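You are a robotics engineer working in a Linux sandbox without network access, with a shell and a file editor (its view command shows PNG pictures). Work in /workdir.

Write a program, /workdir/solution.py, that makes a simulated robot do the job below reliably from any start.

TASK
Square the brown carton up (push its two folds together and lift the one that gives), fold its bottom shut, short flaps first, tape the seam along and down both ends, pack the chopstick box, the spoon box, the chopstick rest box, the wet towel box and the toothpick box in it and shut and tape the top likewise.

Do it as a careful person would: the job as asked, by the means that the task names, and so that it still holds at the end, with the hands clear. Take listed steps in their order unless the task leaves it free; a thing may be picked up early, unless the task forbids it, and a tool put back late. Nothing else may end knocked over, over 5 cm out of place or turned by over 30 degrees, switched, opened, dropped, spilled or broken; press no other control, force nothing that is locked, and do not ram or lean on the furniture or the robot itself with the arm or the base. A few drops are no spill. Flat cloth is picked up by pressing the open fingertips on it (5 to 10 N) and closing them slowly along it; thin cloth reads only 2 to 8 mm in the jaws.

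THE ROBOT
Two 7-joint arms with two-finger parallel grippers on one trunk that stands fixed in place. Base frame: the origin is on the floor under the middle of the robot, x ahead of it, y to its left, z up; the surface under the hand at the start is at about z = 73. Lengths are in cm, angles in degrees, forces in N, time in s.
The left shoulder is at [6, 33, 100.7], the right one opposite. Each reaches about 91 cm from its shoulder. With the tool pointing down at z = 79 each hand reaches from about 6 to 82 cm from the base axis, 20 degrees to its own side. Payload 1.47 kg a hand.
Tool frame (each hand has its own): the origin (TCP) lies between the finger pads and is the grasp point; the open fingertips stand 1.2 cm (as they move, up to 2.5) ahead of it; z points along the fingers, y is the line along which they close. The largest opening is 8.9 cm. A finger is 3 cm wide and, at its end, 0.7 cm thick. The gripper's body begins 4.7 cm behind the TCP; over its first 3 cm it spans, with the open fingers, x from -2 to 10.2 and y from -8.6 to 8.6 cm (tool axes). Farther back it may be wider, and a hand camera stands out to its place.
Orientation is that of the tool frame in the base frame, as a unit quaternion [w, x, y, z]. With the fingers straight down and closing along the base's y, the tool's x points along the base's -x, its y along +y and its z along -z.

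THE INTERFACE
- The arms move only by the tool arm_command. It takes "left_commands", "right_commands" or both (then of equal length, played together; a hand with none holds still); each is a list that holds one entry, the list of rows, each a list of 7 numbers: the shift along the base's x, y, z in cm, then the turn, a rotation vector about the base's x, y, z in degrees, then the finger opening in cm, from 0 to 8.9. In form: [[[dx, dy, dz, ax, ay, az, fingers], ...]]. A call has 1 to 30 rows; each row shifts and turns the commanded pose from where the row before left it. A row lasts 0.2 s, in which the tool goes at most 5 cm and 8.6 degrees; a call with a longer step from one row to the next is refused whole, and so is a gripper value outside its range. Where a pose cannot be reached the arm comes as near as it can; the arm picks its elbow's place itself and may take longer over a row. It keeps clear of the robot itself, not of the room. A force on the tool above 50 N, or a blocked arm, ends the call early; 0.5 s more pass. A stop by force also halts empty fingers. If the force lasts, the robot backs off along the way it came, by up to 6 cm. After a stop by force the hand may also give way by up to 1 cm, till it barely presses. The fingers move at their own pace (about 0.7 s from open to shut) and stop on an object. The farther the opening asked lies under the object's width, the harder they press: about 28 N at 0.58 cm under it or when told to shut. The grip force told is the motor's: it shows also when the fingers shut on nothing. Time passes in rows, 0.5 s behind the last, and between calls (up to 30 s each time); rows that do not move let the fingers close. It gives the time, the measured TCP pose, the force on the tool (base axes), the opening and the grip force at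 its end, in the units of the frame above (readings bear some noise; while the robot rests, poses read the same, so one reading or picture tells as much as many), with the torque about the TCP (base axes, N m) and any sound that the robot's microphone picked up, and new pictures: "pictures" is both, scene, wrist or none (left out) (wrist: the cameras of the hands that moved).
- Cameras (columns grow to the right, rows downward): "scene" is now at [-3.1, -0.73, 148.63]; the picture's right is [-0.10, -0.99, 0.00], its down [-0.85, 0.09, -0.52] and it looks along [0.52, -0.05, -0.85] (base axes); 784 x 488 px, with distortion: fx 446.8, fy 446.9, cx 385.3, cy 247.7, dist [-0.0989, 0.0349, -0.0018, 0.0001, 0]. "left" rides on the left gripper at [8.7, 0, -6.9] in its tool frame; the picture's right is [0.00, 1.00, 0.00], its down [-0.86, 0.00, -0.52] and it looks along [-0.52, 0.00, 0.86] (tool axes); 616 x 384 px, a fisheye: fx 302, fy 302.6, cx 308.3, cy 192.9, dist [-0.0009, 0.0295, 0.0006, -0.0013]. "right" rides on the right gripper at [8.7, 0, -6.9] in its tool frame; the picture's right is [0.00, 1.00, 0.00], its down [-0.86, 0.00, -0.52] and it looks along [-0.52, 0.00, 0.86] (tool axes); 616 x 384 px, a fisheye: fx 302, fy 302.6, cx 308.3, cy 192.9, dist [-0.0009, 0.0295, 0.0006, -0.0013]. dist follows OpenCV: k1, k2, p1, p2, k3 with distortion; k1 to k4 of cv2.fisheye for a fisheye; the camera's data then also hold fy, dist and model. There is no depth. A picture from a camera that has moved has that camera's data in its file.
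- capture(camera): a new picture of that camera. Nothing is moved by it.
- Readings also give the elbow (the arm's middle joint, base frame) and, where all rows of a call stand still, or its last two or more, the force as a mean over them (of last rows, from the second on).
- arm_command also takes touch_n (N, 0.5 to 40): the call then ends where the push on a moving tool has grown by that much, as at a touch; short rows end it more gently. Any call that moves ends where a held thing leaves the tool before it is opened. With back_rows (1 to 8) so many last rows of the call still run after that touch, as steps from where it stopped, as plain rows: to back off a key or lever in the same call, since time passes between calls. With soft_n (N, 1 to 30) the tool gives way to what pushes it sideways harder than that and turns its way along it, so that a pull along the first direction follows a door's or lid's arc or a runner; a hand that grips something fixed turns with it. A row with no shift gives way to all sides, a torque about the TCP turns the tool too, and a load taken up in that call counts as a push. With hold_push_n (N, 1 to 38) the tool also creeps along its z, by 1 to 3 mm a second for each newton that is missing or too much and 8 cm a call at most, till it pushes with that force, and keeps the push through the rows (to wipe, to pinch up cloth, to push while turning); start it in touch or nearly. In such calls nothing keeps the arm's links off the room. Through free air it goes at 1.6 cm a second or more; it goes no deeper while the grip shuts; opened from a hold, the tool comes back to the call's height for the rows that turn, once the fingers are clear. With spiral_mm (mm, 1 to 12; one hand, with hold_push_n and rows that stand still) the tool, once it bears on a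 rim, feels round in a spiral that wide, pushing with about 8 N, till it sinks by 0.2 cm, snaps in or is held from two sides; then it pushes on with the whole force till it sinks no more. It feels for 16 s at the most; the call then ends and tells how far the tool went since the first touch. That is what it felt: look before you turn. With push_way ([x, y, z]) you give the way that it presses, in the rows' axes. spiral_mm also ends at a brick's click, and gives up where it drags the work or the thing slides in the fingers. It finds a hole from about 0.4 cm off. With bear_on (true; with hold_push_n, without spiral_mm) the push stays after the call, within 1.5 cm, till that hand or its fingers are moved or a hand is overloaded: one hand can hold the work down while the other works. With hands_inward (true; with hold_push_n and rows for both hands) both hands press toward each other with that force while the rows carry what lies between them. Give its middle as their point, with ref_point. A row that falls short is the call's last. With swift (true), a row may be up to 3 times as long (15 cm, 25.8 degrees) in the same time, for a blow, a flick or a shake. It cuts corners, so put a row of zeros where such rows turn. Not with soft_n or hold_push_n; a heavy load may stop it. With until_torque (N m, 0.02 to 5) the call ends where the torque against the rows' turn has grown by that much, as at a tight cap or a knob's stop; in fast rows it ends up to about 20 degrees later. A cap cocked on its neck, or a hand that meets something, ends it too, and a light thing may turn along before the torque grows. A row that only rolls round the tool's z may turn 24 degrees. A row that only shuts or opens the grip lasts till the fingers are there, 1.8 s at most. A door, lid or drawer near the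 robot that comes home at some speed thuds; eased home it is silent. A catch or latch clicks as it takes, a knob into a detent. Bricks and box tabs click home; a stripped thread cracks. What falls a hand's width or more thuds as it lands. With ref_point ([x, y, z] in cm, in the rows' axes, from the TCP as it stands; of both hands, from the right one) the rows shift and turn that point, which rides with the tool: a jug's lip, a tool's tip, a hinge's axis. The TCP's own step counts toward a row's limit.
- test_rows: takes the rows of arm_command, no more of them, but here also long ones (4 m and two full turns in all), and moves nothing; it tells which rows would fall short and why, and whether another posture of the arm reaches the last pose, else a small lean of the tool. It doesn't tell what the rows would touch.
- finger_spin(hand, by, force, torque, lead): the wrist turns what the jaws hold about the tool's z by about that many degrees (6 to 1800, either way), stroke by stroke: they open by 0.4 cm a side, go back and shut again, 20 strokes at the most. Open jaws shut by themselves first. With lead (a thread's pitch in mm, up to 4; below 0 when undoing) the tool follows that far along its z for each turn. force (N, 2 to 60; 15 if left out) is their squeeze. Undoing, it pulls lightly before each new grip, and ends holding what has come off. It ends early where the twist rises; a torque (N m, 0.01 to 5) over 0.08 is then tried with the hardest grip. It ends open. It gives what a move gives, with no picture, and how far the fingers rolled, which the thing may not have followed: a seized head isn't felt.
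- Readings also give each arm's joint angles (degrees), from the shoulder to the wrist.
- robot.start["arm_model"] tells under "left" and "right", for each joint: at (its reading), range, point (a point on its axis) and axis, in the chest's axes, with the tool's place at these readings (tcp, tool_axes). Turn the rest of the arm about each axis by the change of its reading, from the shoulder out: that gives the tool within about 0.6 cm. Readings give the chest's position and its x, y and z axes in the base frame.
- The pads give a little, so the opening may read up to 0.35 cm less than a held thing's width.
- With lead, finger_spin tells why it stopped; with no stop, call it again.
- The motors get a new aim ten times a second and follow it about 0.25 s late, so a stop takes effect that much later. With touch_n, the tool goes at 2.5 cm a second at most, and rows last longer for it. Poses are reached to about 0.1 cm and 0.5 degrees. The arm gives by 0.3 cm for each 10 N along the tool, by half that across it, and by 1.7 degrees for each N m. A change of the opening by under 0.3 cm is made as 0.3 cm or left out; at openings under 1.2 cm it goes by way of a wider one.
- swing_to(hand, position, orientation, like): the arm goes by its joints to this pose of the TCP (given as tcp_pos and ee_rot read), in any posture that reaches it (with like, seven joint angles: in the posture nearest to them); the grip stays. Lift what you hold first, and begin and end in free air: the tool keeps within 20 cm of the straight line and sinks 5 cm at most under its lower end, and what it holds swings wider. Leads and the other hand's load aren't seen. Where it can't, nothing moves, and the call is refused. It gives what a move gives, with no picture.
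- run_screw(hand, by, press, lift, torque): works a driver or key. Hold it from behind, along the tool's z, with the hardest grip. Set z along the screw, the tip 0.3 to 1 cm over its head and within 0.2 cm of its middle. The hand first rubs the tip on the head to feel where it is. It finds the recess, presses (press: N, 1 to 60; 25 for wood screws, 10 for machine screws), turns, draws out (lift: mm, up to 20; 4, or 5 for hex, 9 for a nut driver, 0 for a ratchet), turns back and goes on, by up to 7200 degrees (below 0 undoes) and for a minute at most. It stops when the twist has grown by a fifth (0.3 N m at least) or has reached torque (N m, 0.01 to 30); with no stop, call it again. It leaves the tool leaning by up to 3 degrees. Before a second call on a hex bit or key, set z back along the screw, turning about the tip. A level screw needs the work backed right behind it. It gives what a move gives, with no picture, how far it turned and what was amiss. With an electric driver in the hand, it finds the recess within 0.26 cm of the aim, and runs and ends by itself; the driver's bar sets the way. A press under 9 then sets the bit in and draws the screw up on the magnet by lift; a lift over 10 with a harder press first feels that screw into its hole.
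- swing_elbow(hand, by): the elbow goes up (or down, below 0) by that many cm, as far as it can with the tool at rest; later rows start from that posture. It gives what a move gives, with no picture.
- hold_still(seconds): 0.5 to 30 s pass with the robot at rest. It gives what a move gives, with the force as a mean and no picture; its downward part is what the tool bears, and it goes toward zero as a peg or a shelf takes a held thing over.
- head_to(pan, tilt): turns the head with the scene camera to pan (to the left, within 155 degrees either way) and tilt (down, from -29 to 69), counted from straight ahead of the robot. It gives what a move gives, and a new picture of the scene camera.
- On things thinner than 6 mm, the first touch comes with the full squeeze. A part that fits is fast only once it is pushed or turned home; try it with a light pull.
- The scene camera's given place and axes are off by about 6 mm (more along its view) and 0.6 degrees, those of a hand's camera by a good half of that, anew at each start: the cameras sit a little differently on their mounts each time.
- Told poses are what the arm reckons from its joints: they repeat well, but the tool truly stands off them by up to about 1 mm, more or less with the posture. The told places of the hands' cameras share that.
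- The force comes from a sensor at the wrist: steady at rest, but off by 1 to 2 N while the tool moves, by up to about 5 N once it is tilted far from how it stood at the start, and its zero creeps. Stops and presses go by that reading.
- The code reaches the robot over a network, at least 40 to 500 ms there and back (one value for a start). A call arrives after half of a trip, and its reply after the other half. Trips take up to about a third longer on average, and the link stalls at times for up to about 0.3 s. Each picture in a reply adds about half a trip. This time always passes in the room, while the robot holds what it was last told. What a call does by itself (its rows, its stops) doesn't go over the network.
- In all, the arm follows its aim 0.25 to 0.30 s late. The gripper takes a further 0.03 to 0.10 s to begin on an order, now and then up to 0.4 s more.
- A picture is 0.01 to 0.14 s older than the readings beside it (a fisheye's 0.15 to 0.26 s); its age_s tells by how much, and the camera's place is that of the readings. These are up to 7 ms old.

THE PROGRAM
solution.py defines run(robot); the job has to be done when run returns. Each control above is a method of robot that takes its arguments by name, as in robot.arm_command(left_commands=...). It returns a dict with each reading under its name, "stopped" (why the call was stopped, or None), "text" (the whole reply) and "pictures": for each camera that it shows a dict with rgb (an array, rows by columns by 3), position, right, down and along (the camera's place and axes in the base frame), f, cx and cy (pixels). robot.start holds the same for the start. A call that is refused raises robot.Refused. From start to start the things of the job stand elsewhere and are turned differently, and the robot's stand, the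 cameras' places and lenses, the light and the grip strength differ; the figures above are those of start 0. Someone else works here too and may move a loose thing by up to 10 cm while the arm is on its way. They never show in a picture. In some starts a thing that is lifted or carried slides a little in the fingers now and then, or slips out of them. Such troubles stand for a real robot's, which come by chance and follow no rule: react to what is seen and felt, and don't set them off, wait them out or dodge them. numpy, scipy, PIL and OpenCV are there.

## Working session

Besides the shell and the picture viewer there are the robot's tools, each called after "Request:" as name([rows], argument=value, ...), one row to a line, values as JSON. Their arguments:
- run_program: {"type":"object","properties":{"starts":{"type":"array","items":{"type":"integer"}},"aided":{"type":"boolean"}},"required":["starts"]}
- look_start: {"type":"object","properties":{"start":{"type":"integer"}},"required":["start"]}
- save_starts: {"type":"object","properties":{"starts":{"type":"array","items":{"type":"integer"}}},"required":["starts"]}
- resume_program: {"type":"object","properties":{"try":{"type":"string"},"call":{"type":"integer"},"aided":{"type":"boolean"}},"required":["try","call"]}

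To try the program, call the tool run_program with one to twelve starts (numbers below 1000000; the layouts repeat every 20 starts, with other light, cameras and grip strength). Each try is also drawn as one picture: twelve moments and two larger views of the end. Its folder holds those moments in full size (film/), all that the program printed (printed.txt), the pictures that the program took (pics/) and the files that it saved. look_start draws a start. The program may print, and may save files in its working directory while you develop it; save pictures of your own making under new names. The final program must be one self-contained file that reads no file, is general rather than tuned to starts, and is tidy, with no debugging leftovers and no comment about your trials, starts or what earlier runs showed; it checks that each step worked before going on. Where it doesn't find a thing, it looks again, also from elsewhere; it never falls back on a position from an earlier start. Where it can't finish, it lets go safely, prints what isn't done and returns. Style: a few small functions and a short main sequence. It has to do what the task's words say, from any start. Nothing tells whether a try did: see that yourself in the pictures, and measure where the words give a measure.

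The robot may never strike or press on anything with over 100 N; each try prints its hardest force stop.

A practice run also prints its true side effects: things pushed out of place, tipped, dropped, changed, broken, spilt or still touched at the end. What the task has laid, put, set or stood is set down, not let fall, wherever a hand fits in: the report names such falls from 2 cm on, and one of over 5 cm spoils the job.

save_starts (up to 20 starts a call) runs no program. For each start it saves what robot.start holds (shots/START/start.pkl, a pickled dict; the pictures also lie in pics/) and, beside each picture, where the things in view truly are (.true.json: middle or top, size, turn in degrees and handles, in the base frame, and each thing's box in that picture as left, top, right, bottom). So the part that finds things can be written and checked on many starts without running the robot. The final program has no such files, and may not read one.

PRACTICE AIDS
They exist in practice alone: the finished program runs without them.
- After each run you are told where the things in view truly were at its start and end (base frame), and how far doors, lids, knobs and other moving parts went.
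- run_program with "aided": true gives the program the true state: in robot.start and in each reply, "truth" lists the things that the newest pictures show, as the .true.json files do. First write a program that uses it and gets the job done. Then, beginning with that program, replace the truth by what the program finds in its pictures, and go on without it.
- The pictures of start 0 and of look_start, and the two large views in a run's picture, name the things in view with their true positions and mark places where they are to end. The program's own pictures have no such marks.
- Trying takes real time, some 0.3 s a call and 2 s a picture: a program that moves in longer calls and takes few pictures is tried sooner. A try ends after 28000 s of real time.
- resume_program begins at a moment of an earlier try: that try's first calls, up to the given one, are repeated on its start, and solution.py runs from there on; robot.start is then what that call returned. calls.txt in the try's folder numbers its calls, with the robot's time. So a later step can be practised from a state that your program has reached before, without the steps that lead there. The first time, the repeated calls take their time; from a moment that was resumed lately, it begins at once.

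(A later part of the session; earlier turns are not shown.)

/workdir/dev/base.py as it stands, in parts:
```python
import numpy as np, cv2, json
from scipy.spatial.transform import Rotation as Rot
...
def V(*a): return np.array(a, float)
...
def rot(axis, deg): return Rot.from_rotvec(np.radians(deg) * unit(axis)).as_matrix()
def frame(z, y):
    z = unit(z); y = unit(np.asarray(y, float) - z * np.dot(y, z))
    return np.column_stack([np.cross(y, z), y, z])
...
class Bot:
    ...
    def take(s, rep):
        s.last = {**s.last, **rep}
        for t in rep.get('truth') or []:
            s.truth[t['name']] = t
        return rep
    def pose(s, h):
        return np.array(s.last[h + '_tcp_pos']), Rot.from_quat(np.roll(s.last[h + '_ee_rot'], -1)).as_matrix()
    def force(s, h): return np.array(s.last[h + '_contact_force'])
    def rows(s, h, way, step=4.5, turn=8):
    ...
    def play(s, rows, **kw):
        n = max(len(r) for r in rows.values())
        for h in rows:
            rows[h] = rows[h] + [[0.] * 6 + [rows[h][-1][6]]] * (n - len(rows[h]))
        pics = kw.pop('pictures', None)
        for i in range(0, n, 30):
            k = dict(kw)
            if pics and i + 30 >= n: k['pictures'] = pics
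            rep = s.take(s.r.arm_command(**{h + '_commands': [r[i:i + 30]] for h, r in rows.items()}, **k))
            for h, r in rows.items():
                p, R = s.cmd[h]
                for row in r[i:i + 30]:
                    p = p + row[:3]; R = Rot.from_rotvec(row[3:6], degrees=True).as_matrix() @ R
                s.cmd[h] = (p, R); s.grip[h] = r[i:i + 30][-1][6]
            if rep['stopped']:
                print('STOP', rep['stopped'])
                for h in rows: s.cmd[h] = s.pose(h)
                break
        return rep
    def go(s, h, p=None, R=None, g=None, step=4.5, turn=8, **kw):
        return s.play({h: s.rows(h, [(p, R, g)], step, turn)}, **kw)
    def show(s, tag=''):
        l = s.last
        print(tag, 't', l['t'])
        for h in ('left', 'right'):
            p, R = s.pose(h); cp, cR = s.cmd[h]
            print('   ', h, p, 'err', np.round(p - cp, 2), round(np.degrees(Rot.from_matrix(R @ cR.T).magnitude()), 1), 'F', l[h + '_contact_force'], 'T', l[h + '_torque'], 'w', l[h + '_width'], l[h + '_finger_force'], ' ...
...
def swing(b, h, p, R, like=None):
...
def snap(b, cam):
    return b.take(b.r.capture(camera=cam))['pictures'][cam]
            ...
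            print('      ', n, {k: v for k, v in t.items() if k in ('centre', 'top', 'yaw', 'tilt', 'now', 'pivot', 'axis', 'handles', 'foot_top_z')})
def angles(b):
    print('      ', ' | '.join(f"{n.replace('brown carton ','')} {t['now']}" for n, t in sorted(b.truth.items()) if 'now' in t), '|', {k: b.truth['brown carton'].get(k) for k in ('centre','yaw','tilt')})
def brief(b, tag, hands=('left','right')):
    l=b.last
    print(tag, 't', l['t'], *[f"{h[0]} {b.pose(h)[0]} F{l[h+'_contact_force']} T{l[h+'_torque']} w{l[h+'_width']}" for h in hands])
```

View /workdir/v/film.png

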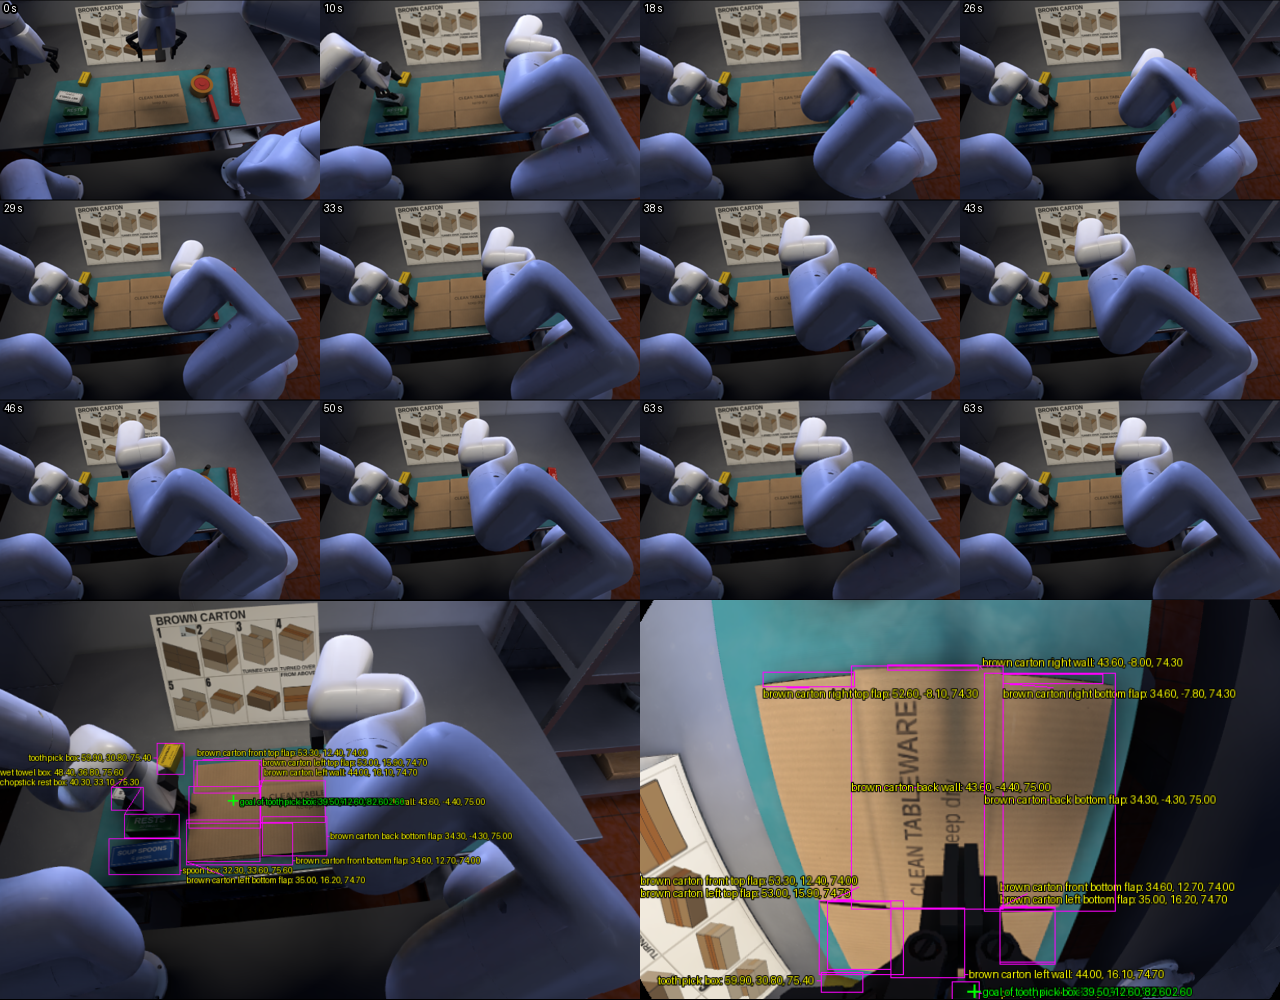

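```bash
cd /workdir; python3 - <<'EOF'
s=open('dev/base.py').read()
s=s.replace("import numpy as np, cv2, json","import numpy as np, cv2, json, time\nT0=time.time()\nnp.set_printoptions(precision=2,suppress=True,linewidth=200)")
s=s.replace("print(tag, 't', l['t'], *[","print(tag, 't', l['t'], 'wall', round(time.time()-T0), *[")
s=s.replace("print('STOP', rep['stopped'])","print('STOP', rep['stopped'][:90])")
s+='''
def angles(b):
    T=b.truth; g=lambda n: T.get('brown carton '+n,{}).get('now')
    print('       walls', g('left wall'), g('right wall'), g('back wall'), ' bottom LRFB', *[g(k+' bottom flap') for k in ('left','right','front','back')], ' top LRFB', *[g(k+' top flap') for k in ('left','right','front','back')], ' at', *[T['brown carton'].get(k) for k in ('centre','yaw','tilt')])
'''
open('dev/base.py','w').write(s)
EOF
cat > dev/e3.py <<'EOF'
def run(robot):
    b = Bot(robot)
    RL = frame(-Z, X)
    RR = frame(-Z, -X)
    swing(b,'left', V(43.6,24.8,88), RL, like=[-20,0,20,140,0,40,70]); swing(b,'right', V(41.5,-20.5,88), RR, like=[20,0,0,140,0,40,100]); b.show()
    b.play({'left': b.rows('left',[(V(43.6,24.8,78),None,2)]), 'right': b.rows('right',[(V(41.5,-20.5,78),None,0)])}); brief(b,'down')
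    b.go('left', V(43.6,24.8,74), step=.3, touch_n=2); brief(b,'touch l')
    b.go('left', b.pose('left')[0]+V(0,-.5,.12)); b.go('right', V(41.5,-20.5,76.4)); brief(b,'up')
    b.go('right', b.cmd['right'][0]+V(0,3,0), step=.2, touch_n=6); brief(b,'push')
    snap(b,'scene'); brief(b,'snap'); angles(b)
    b.play({'right': [[0,0,0,0,0,0,0]]*4+[[0,0,.3,0,0,0,0]]*8}, hold_push_n=8, push_way=[0,1,0]); brief(b,'lift'); print(b.last['text'][-600:])
    b.cmd['right']=(b.pose('right')[0],RR)
    snap(b,'scene'); angles(b)
    T=b.truth; a0=T['brown carton right wall']['now']; 
    if a0<5: return
    hinge = V(43.6, T['brown carton']['centre'][1]+12, 74)
    p0 = b.pose('right')[0]; pl=b.pose('left')[0]
    for a in (20,35,50,65,80,95,110,125):
        if a<a0+3: continue
        r = np.radians(a); r0 = np.radians(a0)
        Q = rot(X, -max(0,a-70))
        tilt = rot(X, min(25,a/3))
        tip = p0+V(0,0,-2.44)+V(0,17*(np.cos(r0)-np.cos(r)),17*(np.sin(r)-np.sin(r0))-min(1.5,a/30))
        b.play({'right': b.rows('right',[(tip+V(0,0,2.44),)], step=.8), 'left': b.rows('left',[(hinge+Q@(pl-hinge)+V(0,0,1.3*np.sin(np.radians(max(0,a-70)))*2.3), Q@RL)], turn=3)}, pictures='scene' if a in (50,95,125) else None); brief(b,a); angles(b)
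    p = b.cmd['right'][0]
    for d in (3,6,10,15):
        b.go('right', p+V(0,-d,0), step=1, pictures='scene'); brief(b,-d); angles(b)
    b.take(robot.hold_still(seconds=10)); brief(b,'still'); snap(b,'scene'); angles(b)
EOF
cat dev/base.py dev/e3.py > solution.py
```

```text
(no output)
```

Request:
run_program(starts=[0], aided=true)

```text
start 0: the program crashed; ended at 25 s after 10 calls; force stops 0; side effects: ware carton is still touched; ware carton right is still touched; ware carton left is still touched; picture: runs/005_start0/film.png
truly, at the start (base frame, cm): brown carton middle [43.6, 10.6, 74.0], turned -90.0 degrees; chopstick box middle [47.3, -44.5, 75.3], turned 166.0 degrees; brown carton inside top [39.1, 10.6, 82.6], turned -90.0 degrees; spoon box middle [32.3, 33.6, 75.6], turned -88.0 degrees; chopstick rest box middle [40.3, 33.1, 75.3], turned -93.0 degrees; wet towel box middle [48.4, 36.8, 75.6], turned 74.0 degrees; toothpick box middle [59.9, 30.8, 75.4], turned -14.0 degrees; brown carton back bottom flap middle [34.2, -6.4, 75.0], turned to 0.0 degrees (shut 90.0, open 0.0); brown carton back wall middle [43.5, -6.4, 75.0], turned to 178.0 degrees (shut 90.0, open 0.0); teal prep board middle [44.1, 1.1, 73.4], turned -90.0 degrees; brown carton back top flap middle [52.9, -6.4, 75.0], turned to 0.0 degrees (shut 90.0, open 0.0); brown carton left wall middle [43.6, 14.1, 74.7], turned to 2.0 degrees (shut 90.0, open 0.0); brown carton left bottom flap middle [34.6, 14.1, 74.7], turned to 0.0 degrees (shut 90.0, open 0.0); brown carton front bottom flap middle [34.2, 10.6, 74.0], turned to 0.0 degrees (shut 90.0, open 0.0); brown carton left top flap middle [52.6, 14.1, 74.7], turned to 0.0 degrees (shut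 90.0, open 0.0); red tape gun middle [43.9, -28.4, 76.7], turned 0.0 degrees
truly, at the end (base frame, cm): brown carton middle [43.5, 11.4, 74.6], turned -90.0 degrees; chopstick box middle [47.3, -44.5, 75.3], turned 166.0 degrees; brown carton inside top [39.1, 11.9, 83.3], turned -90.0 degrees; spoon box middle [32.3, 33.6, 75.6], turned -88.0 degrees; chopstick rest box middle [40.3, 33.1, 75.3], turned -93.0 degrees; wet towel box middle [48.4, 36.8, 75.6], turned 74.0 degrees; toothpick box middle [59.9, 30.8, 75.4], turned -14.0 degrees; brown carton left wall middle [43.6, 14.9, 75.1], turned to 2.0 degrees (shut 90.0, open 0.0); brown carton right wall middle [43.4, -9.1, 76.0], turned to 2.0 degrees (shut 90.0, open 0.0); red tape gun middle [43.9, -28.4, 76.7], turned 0.0 degrees; brown carton right bottom flap middle [34.4, -9.0, 76.0], turned to -0.0 degrees (shut 90.0, open 0.0); brown carton left bottom flap middle [34.6, 15.0, 75.1], turned to 0.0 degrees (shut 90.0, open 0.0); brown carton left top flap middle [52.6, 14.8, 75.1], turned to 0.0 degrees (shut 90.0, open 0.0); brown carton back wall middle [43.4, -5.6, 76.5], turned to 178.0 degrees (shut 90.0, open 0.0); brown carton right top flap middle [52.4, -9.2, 76.0], turned to -0.0 degrees (shut 90.0, open 0.0); brown carton back bottom flap middle [34.0, -5.5, 76.5], turned to 0.0 degrees (shut 90.0, open 0.0)
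truly, parts that move: brown carton back bottom flap turns from 90 (shut) to 0 (open) degrees: 0 at the start, 0 to 0 on the way, 0 at the end; brown carton back wall turns from 90 (shut) to 0 (open) degrees: 178 at the start, 178 to 178 on the way, 178 at the end; brown carton back top flap turns from 90 (shut) to 0 (open) degrees: 0 at the start, 0 to 0 on the way, 0 at the end; brown carton left wall turns from 90 (shut) to 0 (open) degrees: 2 at the start, 2 to 2 on the way, 2 at the end; brown carton left bottom flap turns from 90 (shut) to 0 (open) degrees: 0 at the start, 0 to 0 on the way, 0 at the end; brown carton front bottom flap turns from 90 (shut) to 0 (open) degrees: 0 at the start, 0 to 0 on the way, 0 at the end; brown carton left top flap turns from 90 (shut) to 0 (open) degrees: 0 at the start, 0 to 0 on the way, 0 at the end; brown carton front top flap turns from 90 (shut) to 0 (open) degrees: 0 at the start, 0 to 0 on the way, 0 at the end
4 -0.01] 0.2 F [-0.1, 0.1, 0.1] T [0.0, -0.01, 0.0] w 8.89 0.1 q [15.1, -10.7, 4.2, 143.9, 1.3, 46.8, 108.3]
down t 13.6 wall 18 l [43.55 24.79 78.03] F[0.1, 0.0, 0.0] T[0.01, 0.01, -0.01] w2.05 r [ 41.48 -20.51  78.02] F[0.1, 0.1, 0.3] T[-0.01, 0.02, 0.0] w0.0
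STOP stopped in row 8 (left hand): the force on the tool changed by as much as was asked; the c
touch l t 15.9 wall 21 l [43.63 24.73 76.37] F[0.1, 0.0, 0.5] T[0.03, -0.02, -0.01] w2.05 r [ 41.47 -20.51  78.03] F[0.2, -0.2, 0.2] T[0.03, 0.03, 0.0] w0.0
up t 18.0 wall 25 l [43.58 24.36 76.45] F[-0.2, -0.1, 0.0] T[0.02, -0.04, -0.01] w2.05 r [ 41.42 -20.5   76.37] F[0.2, -0.1, -0.1] T[0.03, 0.04, 0.0] w0.0
STOP stopped in row 8 (right hand): the force on the tool changed by as much as was asked; the 
push t 20.5 wall 30 l [43.59 24.52 76.47] F[-0.1, 1.0, 0.0] T[0.07, 0.0, -0.02] w2.05 r [ 41.47 -19.46  76.42] F[-0.1, -0.4, 0.2] T[0.02, -0.02, 0.0] w0.0
snap t 20.5 wall 31 l [43.59 24.52 76.47] F[-0.1, 1.0, 0.0] T[0.07, 0.0, -0.02] w2.05 r [ 41.47 -19.46  76.42] F[-0.1, -0.4, 0.2] T[0.02, -0.02, 0.0] w0.0
       walls 2.0 None 178.0  bottom LRFB 0.0 None 0.0 0.0  top LRFB 0.0 None 0.0 0.0  at [43.6, 11.0, 74.0] -90.0 0
lift t 24.1 wall 41 l [43.57 24.82 76.43] F[-0.1, 6.6, -0.1] T[0.22, -0.01, -0.09] w2.05 r [ 41.34 -19.05  78.67] F[-0.1, -7.4, -0.2] T[-0.09, -0.01, -0.01] w0.0
: 0.0
left_joint angles: [-30.2, 11.2, 40.3, 146.4, -17.9, 26.1, 115.9]
left_elbow: [15.99, 34.89, 128.71]
right_tcp_pos: [41.34, -19.05, 78.67]
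right_ee_rot: [-0.004, -0.706, 0.708, -0.001]
right_contact_force: [-0.1, -7.4, -0.2]
right_torque: [-0.09, -0.01, -0.01]
right_width: 0.0
right_finger_force: 22.0
right_joint angles: [16.2, 3.8, 5.3, 147.2, -1.3, 29.4, 112.8]
right_elbow: [12.69, -30.49, 129.61]
right joints allow a turn about the tool's z of: [60.0, -290.0]
chest position: [0.0, -0.0, 100.7]
chest axes: [[1.0, 0.0, 0.0], [0.0, 1.0, 0.0], [0.0, 0.0, 1.0]]
head pan, tilt: [-5.8, 58.5]
       walls 2.0 None 178.0  bottom LRFB 0.0 None 0.0 0.0  top LRFB 0.0 None 0.0 0.0  at [43.5, 11.4, 74.6] -90.0 3
Traceback (most recent call last):
  File "solution.py", line 112, in run
    T=b.truth; a0=T['brown carton right wall']['now'];
                  ~^^^^^^^^^^^^^^^^^^^^^^^^^^^
KeyError: 'brown carton right wall'
```

```bash
cd /workdir; d=$(ls -d runs/* | tail -1); cat $d/printed.txt; cp $d/film.png v/film.png
```

```text
 t 11.6
    left [43.59 24.79 87.98] err [-0.01 -0.01 -0.02] 0.2 F [0.0, -0.1, 0.1] T [0.01, 0.0, 0.0] w 8.89 0.0 q [-27.9, -11.6, 39.9, 142.0, 9.9, 47.5, 94.7]
    right [ 41.46 -20.54  87.99] err [-0.04 -0.04 -0.01] 0.2 F [-0.1, 0.1, 0.1] T [0.0, -0.01, 0.0] w 8.89 0.1 q [15.1, -10.7, 4.2, 143.9, 1.3, 46.8, 108.3]
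down t 13.6 wall 18 l [43.55 24.79 78.03] F[0.1, 0.0, 0.0] T[0.01, 0.01, -0.01] w2.05 r [ 41.48 -20.51  78.02] F[0.1, 0.1, 0.3] T[-0.01, 0.02, 0.0] w0.0
STOP stopped in row 8 (left hand): the force on the tool changed by as much as was asked; the c
touch l t 15.9 wall 21 l [43.63 24.73 76.37] F[0.1, 0.0, 0.5] T[0.03, -0.02, -0.01] w2.05 r [ 41.47 -20.51  78.03] F[0.2, -0.2, 0.2] T[0.03, 0.03, 0.0] w0.0
up t 18.0 wall 25 l [43.58 24.36 76.45] F[-0.2, -0.1, 0.0] T[0.02, -0.04, -0.01] w2.05 r [ 41.42 -20.5   76.37] F[0.2, -0.1, -0.1] T[0.03, 0.04, 0.0] w0.0
STOP stopped in row 8 (right hand): the force on the tool changed by as much as was asked; the 
push t 20.5 wall 30 l [43.59 24.52 76.47] F[-0.1, 1.0, 0.0] T[0.07, 0.0, -0.02] w2.05 r [ 41.47 -19.46  76.42] F[-0.1, -0.4, 0.2] T[0.02, -0.02, 0.0] w0.0
snap t 20.5 wall 31 l [43.59 24.52 76.47] F[-0.1, 1.0, 0.0] T[0.07, 0.0, -0.02] w2.05 r [ 41.47 -19.46  76.42] F[-0.1, -0.4, 0.2] T[0.02, -0.02, 0.0] w0.0
       walls 2.0 None 178.0  bottom LRFB 0.0 None 0.0 0.0  top LRFB 0.0 None 0.0 0.0  at [43.6, 11.0, 74.0] -90.0 0
lift t 24.1 wall 41 l [43.57 24.82 76.43] F[-0.1, 6.6, -0.1] T[0.22, -0.01, -0.09] w2.05 r [ 41.34 -19.05  78.67] F[-0.1, -7.4, -0.2] T[-0.09, -0.01, -0.01] w0.0
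: 0.0
left_joint angles: [-30.2, 11.2, 40.3, 146.4, -17.9, 26.1, 115.9]
left_elbow: [15.99, 34.89, 128.71]
right_tcp_pos: [41.34, -19.05, 78.67]
right_ee_rot: [-0.004, -0.706, 0.708, -0.001]
right_contact_force: [-0.1, -7.4, -0.2]
right_torque: [-0.09, -0.01, -0.01]
right_width: 0.0
right_finger_force: 22.0
right_joint angles: [16.2, 3.8, 5.3, 147.2, -1.3, 29.4, 112.8]
right_elbow: [12.69, -30.49, 129.61]
right joints allow a turn about the tool's z of: [60.0, -290.0]
chest position: [0.0, -0.0, 100.7]
chest axes: [[1.0, 0.0, 0.0], [0.0, 1.0, 0.0], [0.0, 0.0, 1.0]]
head pan, tilt: [-5.8, 58.5]
       walls 2.0 None 178.0  bottom LRFB 0.0 None 0.0 0.0  top LRFB 0.0 None 0.0 0.0  at [43.5, 11.4, 74.6] -90.0 3
Traceback (most recent call last):
  File "solution.py", line 112, in run
    T=b.truth; a0=T['brown carton right wall']['now'];
                  ~^^^^^^^^^^^^^^^^^^^^^^^^^^^
KeyError: 'brown carton right wall'
```

View /workdir/v/film.png

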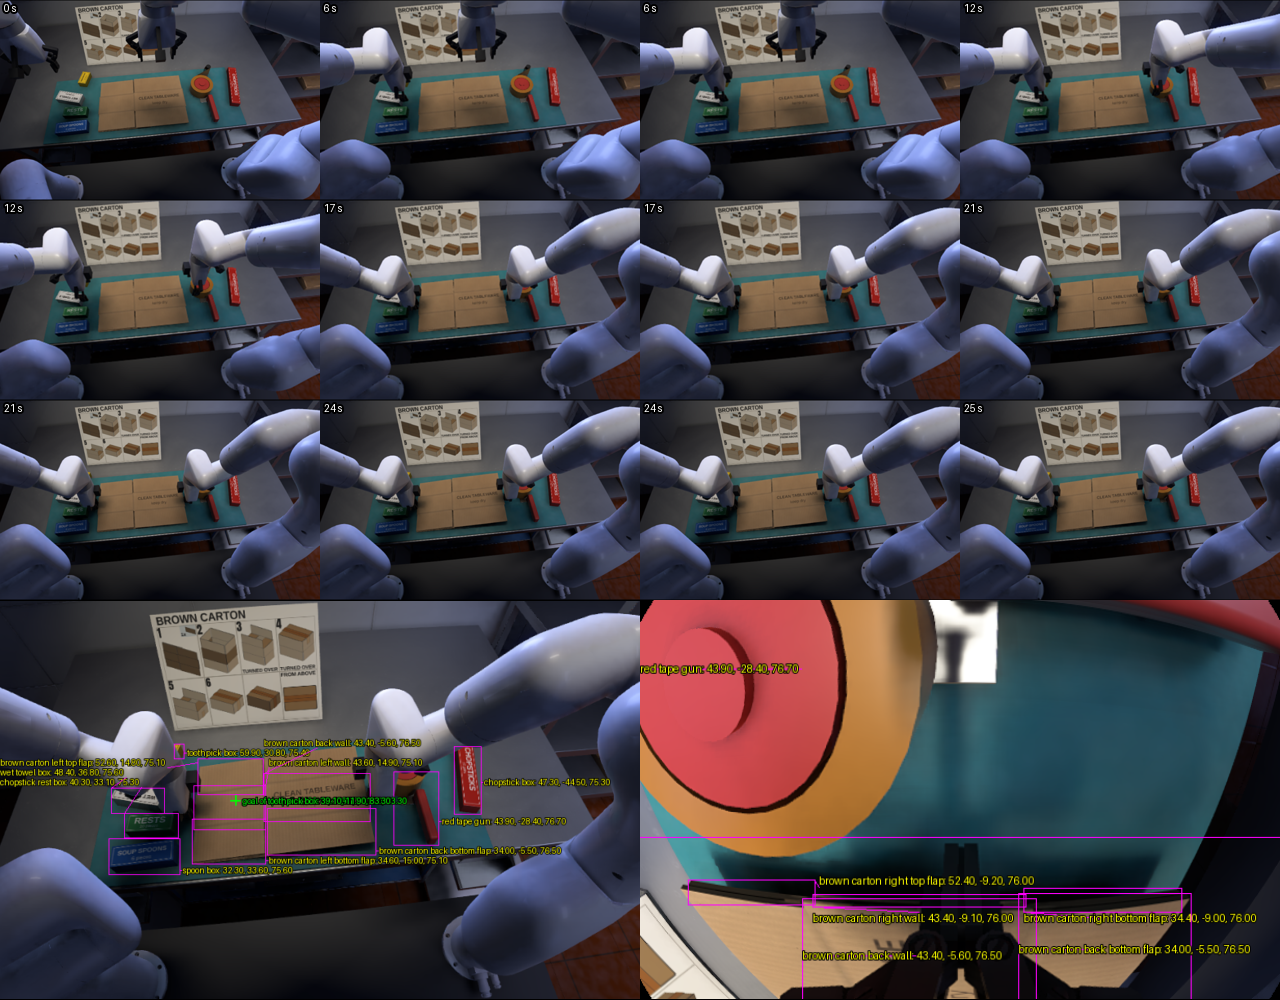

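```bash
cd /workdir; cat runs/005_start0/calls.txt; cat > dev/e3.py <<'EOF'
def run(robot):
    b = Bot(robot); print(robot.start.keys())
    RL = frame(-Z, X)
    RR = frame(-Z, -X)
    b.grip={'left':2,'right':0}
    b.cmd['right']=(b.pose('right')[0]+V(0,.15,0),RR)
    for i in range(14):
        b.go('right', b.cmd['right'][0]+V(0,.2,0)); brief(b,i)
        if i%3==2: snap(b,'scene'); snap(b,'right'); angles(b)
        if b.force('right')[1]<-35: break
    snap(b,'scene'); snap(b,'right'); angles(b)
    T=b.truth; a0=T['brown carton left wall']['now']; 
    if a0<5: return
    hinge = V(43.6, T['brown carton']['centre'][1]+12, 74)
    p0 = b.pose('right')[0]; pl=b.pose('left')[0]
    for a in (20,35,50,65,80,95,110,125):
        if a<a0+3: continue
        r = np.radians(a); r0 = np.radians(a0)
        Q = rot(X, -max(0,a-70))
        tip = p0+V(0,0,-2.44)+V(0,17*(np.cos(r0)-np.cos(r)),17*(np.sin(r)-np.sin(r0))-min(2.5,a/20))
        b.play({'right': b.rows('right',[(tip+V(0,0,2.44),)], step=.8), 'left': b.rows('left',[(hinge+Q@(pl-hinge)+V(0,0,1.3*np.sin(np.radians(max(0,a-70)))*2.3), Q@RL)], turn=3)}, pictures='scene'); brief(b,a); angles(b)
    p = b.cmd['right'][0]
    for d in (3,6,10,15):
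        b.go('right', p+V(0,-d,0), step=1, pictures='scene'); brief(b,-d); angles(b)
    b.take(robot.hold_still(seconds=10)); brief(b,'still'); snap(b,'scene'); angles(b)
EOF
sed -i "s/\*\[T\['brown carton'\].get(k)/*[T.get('brown carton',{}).get(k)/" dev/base.py
cat dev/base.py dev/e3.py > solution.py
```

```text
1 5.7 s swing_to
2 11.6 s swing_to
3 13.6 s arm_command
4 15.9 s arm_command
5 17.0 s arm_command
6 18.0 s arm_command
7 20.5 s arm_command
8 20.7 s capture
9 24.1 s arm_command
10 24.4 s capture
```

Request:
resume_program(try="005_start0", call=9, aided=true)

```text
start 0: the program ran to its end; ended at 77 s after 38 calls; force stops 1, the hardest at 58 N; side effects: ware board is still touched; ware rests is still touched; picture: runs/006_start0/film.png
truly, at the start (base frame, cm): brown carton middle [43.6, 10.6, 74.0], turned -90.0 degrees; chopstick box middle [47.3, -44.5, 75.3], turned 166.0 degrees; brown carton inside top [39.1, 10.6, 82.6], turned -90.0 degrees; spoon box middle [32.3, 33.6, 75.6], turned -88.0 degrees; chopstick rest box middle [40.3, 33.1, 75.3], turned -93.0 degrees; wet towel box middle [48.4, 36.8, 75.6], turned 74.0 degrees; toothpick box middle [59.9, 30.8, 75.4], turned -14.0 degrees; brown carton back bottom flap middle [34.2, -6.4, 75.0], turned to 0.0 degrees (shut 90.0, open 0.0); brown carton back wall middle [43.5, -6.4, 75.0], turned to 178.0 degrees (shut 90.0, open 0.0); teal prep board middle [44.1, 1.1, 73.4], turned -90.0 degrees; brown carton back top flap middle [52.9, -6.4, 75.0], turned to 0.0 degrees (shut 90.0, open 0.0); brown carton left wall middle [43.6, 14.1, 74.7], turned to 2.0 degrees (shut 90.0, open 0.0); brown carton left bottom flap middle [34.6, 14.1, 74.7], turned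 to 0.0 degrees (shut 90.0, open 0.0); brown carton front bottom flap middle [34.2, 10.6, 74.0], turned to 0.0 degrees (shut 90.0, open 0.0); brown carton left top flap middle [52.6, 14.1, 74.7], turned to 0.0 degrees (shut 90.0, open 0.0); red tape gun middle [43.9, -28.4, 76.7], turned 0.0 degrees
truly, at the end (base frame, cm): brown carton middle [44.0, 11.0, 74.0], turned -90.0 degrees; chopstick box middle [47.3, -44.5, 75.3], turned 166.0 degrees; brown carton inside top [39.6, 11.0, 82.6], turned -90.0 degrees; spoon box middle [32.3, 33.6, 75.6], turned -88.0 degrees; chopstick rest box middle [40.2, 34.2, 75.3], turned -90.0 degrees; wet towel box middle [48.4, 36.8, 75.6], turned 74.0 degrees; toothpick box middle [59.9, 30.8, 75.4], turned -14.0 degrees; brown carton left wall middle [44.0, 22.0, 82.6], turned to 81.9 degrees (shut 90.0, open 0.0); brown carton right wall middle [44.0, -2.4, 82.6], turned to 81.9 degrees (shut 90.0, open 0.0); brown carton right bottom flap middle [35.0, -2.4, 82.5], turned to -0.0 degrees (shut 90.0, open 0.0); brown carton left bottom flap middle [35.0, 22.0, 82.6], turned to 0.0 degrees (shut 90.0, open 0.0); brown carton left top flap middle [53.0, 22.0, 82.6], turned to 0.0 degrees (shut 90.0, open 0.0); brown carton right top flap middle [53.0, -2.4, 82.5], turned to -0.1 degrees (shut 90.0, open 0.0); brown carton back wall middle [44.0, 8.6, 91.2], turned to 98.1 degrees (shut 90.0, open 0.0); brown carton back bottom flap middle [34.7, 8.6, 91.2], turned to 0.0 degrees (shut 90.0, open 0.0); teal prep board middle [44.1, 1.1, 73.4], turned -90.0 degrees
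truly, parts that move: brown carton back bottom flap turns from 90 (shut) to 0 (open) degrees: 0 at the start, 0 to 0 on the way, 0 at the end; brown carton back wall turns from 90 (shut) to 0 (open) degrees: 178 at the start, 45 to 178 on the way, 98.1 at the end; brown carton back top flap turns from 90 (shut) to 0 (open) degrees: 0 at the start, 0 to 0 on the way, 0 at the end; brown carton left wall turns from 90 (shut) to 0 (open) degrees: 2 at the start, 2 to 135 on the way, 81.9 at the end; brown carton left bottom flap turns from 90 (shut) to 0 (open) degrees: 0 at the start, 0 to 0 on the way, 0 at the end; brown carton front bottom flap turns from 90 (shut) to 0 (open) degrees: 0 at the start, 0 to 0.2 on the way, 0.2 at the end; brown carton left top flap turns from 90 (shut) to 0 (open) degrees: 0 at the start, 0 to 0 on the way, 0 at the end; brown carton front top flap turns from 90 (shut) to 0 (open) degrees: 0 at the start, 0 to 0 on the way, 0 at the end
 l [43.85 26.33 76.74] F[-0.5, 8.7, 1.0] T[-0.82, -0.12, -0.06] w2.05 r [41.51 -3.89 90.18] F[-0.1, -7.7, 0.7] T[0.13, -0.01, -0.02] w0.0
       walls 85.4 85.4 94.6  bottom LRFB 0.0 -0.1 0.2 0.0  top LRFB 0.0 -0.1 0.0 0.0  at [43.8, 11.1, 74.1] -91.0 1
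95 t 54.7 wall 143 l [43.93 26.97 77.03] F[0.1, 10.2, 2.2] T[-1.16, 0.1, 0.0] w2.05 r [41.46  0.11 90.12] F[-0.8, -13.5, 0.2] T[-0.25, 0.07, 0.0] w0.0
       walls 101.5 101.5 78.5  bottom LRFB 0.0 -0.1 0.2 0.0  top LRFB 0.0 -0.1 0.0 0.0  at [43.8, 11.6, 74.7] -91.0 2
110 t 56.9 wall 149 l [43.91 27.04 77.12] F[0.6, 3.2, 4.7] T[-0.44, 0.09, -0.01] w2.05 r [41.46  4.94 89.37] F[-0.1, -5.5, 0.8] T[-0.08, 0.0, -0.01] w0.0
       walls 134.9 134.9 45.1  bottom LRFB 0.0 -0.1 0.2 0.0  top LRFB 0.0 -0.1 0.0 0.0  at [43.5, 9.3, 75.8] -92.0 9
STOP stopped in row 6 (right hand): the force on the tool passed its limit at 58 N (the reading
125 t 59.1 wall 155 l [44.09 27.48 77.64] F[-1.5, 2.5, 5.3] T[-0.3, 0.13, -0.02] w2.05 r [42.01  7.54 89.47] F[-0.7, -3.6, 3.0] T[-0.02, 0.08, 0.02] w0.0
       walls 135.0 135.0 45.0  bottom LRFB 0.0 -0.0 0.2 0.0  top LRFB 0.0 -0.1 0.0 0.0  at [44.1, 11.8, 75.8] -91.0 9
-3 t 60.7 wall 159 l [43.99 27.29 77.5 ] F[0.3, 0.0, 1.8] T[0.29, -0.01, 0.0] w2.05 r [41.93  4.52 89.25] F[-0.2, -0.3, 0.6] T[0.0, 0.0, 0.01] w0.0
       walls 123.6 123.6 56.4  bottom LRFB 0.0 -0.0 0.2 0.0  top LRFB 0.0 -0.1 0.0 0.0  at [44.0, 11.8, 75.3] -90.0 6
-6 t 62.3 wall 164 l [43.98 27.28 77.49] F[0.0, -0.8, 2.0] T[0.29, -0.02, -0.01] w2.05 r [42.    1.54 89.33] F[-0.1, -0.5, 0.5] T[0.01, 0.01, 0.0] w0.0
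       walls 109.8 109.8 70.2  bottom LRFB 0.0 -0.0 0.2 0.0  top LRFB 0.0 -0.1 0.0 0.0  at [44.0, 11.1, 74.2] -90.0 1
-10 t 64.0 wall 168 l [43.98 27.28 77.49] F[-0.4, -0.9, 2.2] T[0.27, -0.03, 0.02] w2.05 r [41.99 -2.44 89.35] F[0.0, -0.3, 0.3] T[0.03, 0.01, 0.0] w0.0
       walls 91.7 91.7 88.3  bottom LRFB 0.0 -0.0 0.2 0.0  top LRFB 0.0 -0.1 0.0 0.0  at [44.0, 11.0, 74.0] -90.0 0
-15 t 66.0 wall 173 l [43.98 27.28 77.49] F[-0.1, -0.9, 2.1] T[0.17, 0.0, 0.01] w2.05 r [41.97 -7.44 89.29] F[0.2, -0.1, 0.1] T[0.01, 0.03, 0.0] w0.0
       walls 82.1 82.1 97.9  bottom LRFB 0.0 -0.0 0.2 0.0  top LRFB 0.0 -0.1 0.0 0.0  at [44.0, 11.0, 74.0] -90.0 0
still t 76.9 wall 188 l [43.98 27.28 77.49] F[-0.2, -1.0, 2.0] T[0.24, 0.0, 0.01] w2.05 r [41.96 -7.42 89.29] F[0.2, 0.0, 0.1] T[-0.01, 0.03, 0.0] w0.0
       walls 81.9 81.9 98.1  bottom LRFB 0.0 -0.0 0.2 0.0  top LRFB 0.0 -0.1 0.0 0.0  at [44.0, 11.0, 74.0] -90.0 0
```

```bash
cd /workdir; d=$(ls -d runs/* | tail -1); cat $d/printed.txt; cp $d/film.png v/film.png
```

```text
dict_keys(['stopped', 'text', 't', 'left_tcp_pos', 'left_ee_rot', 'left_contact_force', 'left_torque', 'left_width', 'left_finger_force', 'left_joint angles', 'left_elbow', 'right_tcp_pos', 'right_ee_rot', 'right_contact_force', 'right_torque', 'right_width', 'right_finger_force', 'right_joint angles', 'right_elbow', "right joints allow a turn about the tool's z of", 'chest position', 'chest axes', 'head pan, tilt', 'truth', 'pictures', 'arm_model'])
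0 t 25.1 wall 41 l [43.58 24.91 76.44] F[0.2, 8.4, -0.3] T[0.27, 0.03, -0.11] w2.05 r [ 41.39 -18.95  78.66] F[-0.1, -9.5, -0.1] T[-0.16, 0.02, 0.0] w0.0
1 t 26.1 wall 44 l [43.59 24.98 76.44] F[0.0, 9.2, 0.5] T[0.27, 0.02, -0.12] w2.05 r [ 41.34 -18.88  78.66] F[-0.3, -10.9, -0.1] T[-0.23, -0.03, 0.0] w0.0
2 t 27.2 wall 47 l [43.58 25.09 76.44] F[0.4, 11.7, 0.0] T[0.34, 0.01, -0.16] w2.05 r [ 41.3  -18.78  78.68] F[-0.3, -13.4, 0.2] T[-0.24, 0.0, 0.0] w0.0
       walls 2.0 2.0 178.0  bottom LRFB 0.0 -0.0 0.0 0.0  top LRFB 0.0 -0.0 0.0 0.0  at [43.5, 11.6, 74.6] -90.0 3
3 t 29.1 wall 55 l [43.59 25.18 76.43] F[0.5, 13.8, -0.1] T[0.34, 0.02, -0.18] w2.05 r [ 41.36 -18.66  78.65] F[-0.6, -15.3, 0.4] T[-0.28, -0.01, 0.0] w0.0
4 t 30.2 wall 58 l [43.61 25.3  76.45] F[0.6, 15.9, 0.1] T[0.39, 0.0, -0.2] w2.05 r [ 41.36 -18.56  78.57] F[-0.7, -17.1, 0.7] T[-0.31, -0.03, 0.0] w0.0
5 t 31.2 wall 61 l [43.6  25.37 76.45] F[0.6, 17.5, 0.1] T[0.45, 0.01, -0.23] w2.05 r [ 41.32 -18.44  78.58] F[-0.6, -19.0, 0.8] T[-0.34, -0.04, 0.01] w0.0
       walls 2.0 2.0 178.0  bottom LRFB 0.0 -0.0 0.0 0.0  top LRFB 0.0 -0.0 0.0 0.0  at [43.6, 11.9, 74.6] -90.0 3
6 t 33.0 wall 69 l [43.62 25.47 76.44] F[0.7, 19.3, 0.0] T[0.47, -0.02, -0.26] w2.05 r [ 41.3  -18.36  78.54] F[-0.6, -20.8, 1.0] T[-0.37, -0.01, 0.01] w0.0
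7 t 34.1 wall 72 l [43.61 25.57 76.46] F[0.7, 21.0, 0.2] T[0.51, -0.01, -0.28] w2.05 r [ 41.33 -18.25  78.62] F[-0.5, -22.6, 1.0] T[-0.42, 0.01, 0.01] w0.0
8 t 35.1 wall 75 l [43.63 25.63 76.45] F[0.8, 22.0, -1.1] T[0.57, -0.03, -0.27] w2.05 r [ 41.34 -18.1   78.59] F[-1.7, -23.5, 2.4] T[-0.46, -0.1, 0.06] w0.0
       walls 9.2 9.2 170.8  bottom LRFB 0.0 -0.0 0.0 0.0  top LRFB 0.0 -0.0 0.0 0.0  at [43.6, 12.2, 74.0] -90.0 0
9 t 36.9 wall 82 l [43.63 25.66 76.45] F[0.6, 22.8, -0.1] T[0.56, -0.04, -0.29] w2.05 r [ 41.35 -18.05  78.6 ] F[-1.0, -25.7, 2.7] T[-0.46, 0.0, 0.06] w0.0
10 t 37.9 wall 84 l [43.62 25.71 76.45] F[0.7, 24.0, 0.2] T[0.61, -0.03, -0.31] w2.05 r [ 41.33 -17.95  78.61] F[-0.6, -26.9, 2.6] T[-0.49, -0.03, 0.06] w0.0
11 t 39.0 wall 87 l [43.62 25.86 76.46] F[0.7, 26.1, -0.2] T[0.68, -0.04, -0.34] w2.05 r [ 41.35 -17.82  78.62] F[-1.1, -29.4, 3.1] T[-0.54, -0.04, 0.08] w0.0
       walls 9.1 9.1 170.9  bottom LRFB 0.0 -0.0 0.0 0.0  top LRFB 0.0 -0.0 0.0 0.0  at [43.6, 12.4, 74.0] -90.0 0
12 t 40.8 wall 95 l [43.64 25.93 76.47] F[1.0, 27.5, 0.0] T[0.69, 0.0, -0.36] w2.05 r [ 41.33 -17.79  78.57] F[-0.8, -30.6, 3.0] T[-0.58, -0.03, 0.08] w0.0
13 t 41.9 wall 98 l [43.64 25.98 76.46] F[1.0, 29.0, 0.0] T[0.71, 0.0, -0.38] w2.05 r [ 41.32 -17.67  78.52] F[-1.1, -33.3, 3.5] T[-0.62, -0.04, 0.08] w0.0
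       walls 9.0 9.0 171.0  bottom LRFB 0.0 -0.0 0.0 0.0  top LRFB 0.0 -0.0 0.0 0.0  at [43.6, 12.6, 74.0] -91.0 0
20 t 44.1 wall 108 l [43.59 26.15 76.45] F[0.2, 11.2, -1.2] T[0.25, -0.01, -0.15] w2.05 r [ 41.35 -17.2   80.73] F[-0.2, -10.7, 1.1] T[-0.19, 0.0, -0.02] w0.0
       walls 16.7 16.7 163.3  bottom LRFB 0.0 -0.0 0.0 0.0  top LRFB 0.0 -0.0 0.0 0.0  at [43.6, 12.6, 74.0] -90.0 0
35 t 46.0 wall 115 l [43.56 26.45 76.43] F[0.0, 16.0, -1.0] T[0.38, -0.07, -0.15] w2.05 r [ 41.48 -15.55  84.2 ] F[-2.5, -21.1, 8.8] T[-0.27, 0.07, 0.07] w0.0
       walls 29.2 29.2 150.8  bottom LRFB 0.0 -0.0 0.0 0.0  top LRFB 0.0 -0.0 0.0 0.0  at [43.6, 12.9, 74.0] -90.0 0
50 t 48.1 wall 122 l [43.59 25.74 76.43] F[0.1, 3.2, -1.5] T[0.05, -0.01, -0.02] w2.05 r [ 41.48 -11.7   86.55] F[-0.2, -3.0, 1.3] T[0.06, 0.02, 0.0] w0.0
       walls 54.5 54.5 125.5  bottom LRFB 0.0 -0.1 0.2 0.0  top LRFB 0.0 -0.1 0.0 0.0  at [43.6, 12.0, 74.0] -90.0 0
65 t 50.3 wall 129 l [43.64 25.67 76.47] F[-0.5, 3.7, -0.3] T[-0.19, -0.04, -0.09] w2.05 r [41.42 -7.96 88.9 ] F[-0.1, -4.0, 0.7] T[0.13, -0.04, -0.01] w0.0
       walls 68.9 68.9 111.1  bottom LRFB 0.0 -0.1 0.2 0.0  top LRFB 0.0 -0.1 0.0 0.0  at [43.6, 11.9, 74.1] -91.0 1
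80 t 52.5 wall 136 l [43.85 26.33 76.74] F[-0.5, 8.7, 1.0] T[-0.82, -0.12, -0.06] w2.05 r [41.51 -3.89 90.18] F[-0.1, -7.7, 0.7] T[0.13, -0.01, -0.02] w0.0
       walls 85.4 85.4 94.6  bottom LRFB 0.0 -0.1 0.2 0.0  top LRFB 0.0 -0.1 0.0 0.0  at [43.8, 11.1, 74.1] -91.0 1
95 t 54.7 wall 143 l [43.93 26.97 77.03] F[0.1, 10.2, 2.2] T[-1.16, 0.1, 0.0] w2.05 r [41.46  0.11 90.12] F[-0.8, -13.5, 0.2] T[-0.25, 0.07, 0.0] w0.0
       walls 101.5 101.5 78.5  bottom LRFB 0.0 -0.1 0.2 0.0  top LRFB 0.0 -0.1 0.0 0.0  at [43.8, 11.6, 74.7] -91.0 2
110 t 56.9 wall 149 l [43.91 27.04 77.12] F[0.6, 3.2, 4.7] T[-0.44, 0.09, -0.01] w2.05 r [41.46  4.94 89.37] F[-0.1, -5.5, 0.8] T[-0.08, 0.0, -0.01] w0.0
       walls 134.9 134.9 45.1  bottom LRFB 0.0 -0.1 0.2 0.0  top LRFB 0.0 -0.1 0.0 0.0  at [43.5, 9.3, 75.8] -92.0 9
STOP stopped in row 6 (right hand): the force on the tool passed its limit at 58 N (the reading
125 t 59.1 wall 155 l [44.09 27.48 77.64] F[-1.5, 2.5, 5.3] T[-0.3, 0.13, -0.02] w2.05 r [42.01  7.54 89.47] F[-0.7, -3.6, 3.0] T[-0.02, 0.08, 0.02] w0.0
       walls 135.0 135.0 45.0  bottom LRFB 0.0 -0.0 0.2 0.0  top LRFB 0.0 -0.1 0.0 0.0  at [44.1, 11.8, 75.8] -91.0 9
-3 t 60.7 wall 159 l [43.99 27.29 77.5 ] F[0.3, 0.0, 1.8] T[0.29, -0.01, 0.0] w2.05 r [41.93  4.52 89.25] F[-0.2, -0.3, 0.6] T[0.0, 0.0, 0.01] w0.0
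       walls 123.6 123.6 56.4  bottom LRFB 0.0 -0.0 0.2 0.0  top LRFB 0.0 -0.1 0.0 0.0  at [44.0, 11.8, 75.3] -90.0 6
-6 t 62.3 wall 164 l [43.98 27.28 77.49] F[0.0, -0.8, 2.0] T[0.29, -0.02, -0.01] w2.05 r [42.    1.54 89.33] F[-0.1, -0.5, 0.5] T[0.01, 0.01, 0.0] w0.0
       walls 109.8 109.8 70.2  bottom LRFB 0.0 -0.0 0.2 0.0  top LRFB 0.0 -0.1 0.0 0.0  at [44.0, 11.1, 74.2] -90.0 1
-10 t 64.0 wall 168 l [43.98 27.28 77.49] F[-0.4, -0.9, 2.2] T[0.27, -0.03, 0.02] w2.05 r [41.99 -2.44 89.35] F[0.0, -0.3, 0.3] T[0.03, 0.01, 0.0] w0.0
       walls 91.7 91.7 88.3  bottom LRFB 0.0 -0.0 0.2 0.0  top LRFB 0.0 -0.1 0.0 0.0  at [44.0, 11.0, 74.0] -90.0 0
-15 t 66.0 wall 173 l [43.98 27.28 77.49] F[-0.1, -0.9, 2.1] T[0.17, 0.0, 0.01] w2.05 r [41.97 -7.44 89.29] F[0.2, -0.1, 0.1] T[0.01, 0.03, 0.0] w0.0
       walls 82.1 82.1 97.9  bottom LRFB 0.0 -0.0 0.2 0.0  top LRFB 0.0 -0.1 0.0 0.0  at [44.0, 11.0, 74.0] -90.0 0
still t 76.9 wall 188 l [43.98 27.28 77.49] F[-0.2, -1.0, 2.0] T[0.24, 0.0, 0.01] w2.05 r [41.96 -7.42 89.29] F[0.2, 0.0, 0.1] T[-0.01, 0.03, 0.0] w0.0
       walls 81.9 81.9 98.1  bottom LRFB 0.0 -0.0 0.2 0.0  top LRFB 0.0 -0.1 0.0 0.0  at [44.0, 11.0, 74.0] -90.0 0
```

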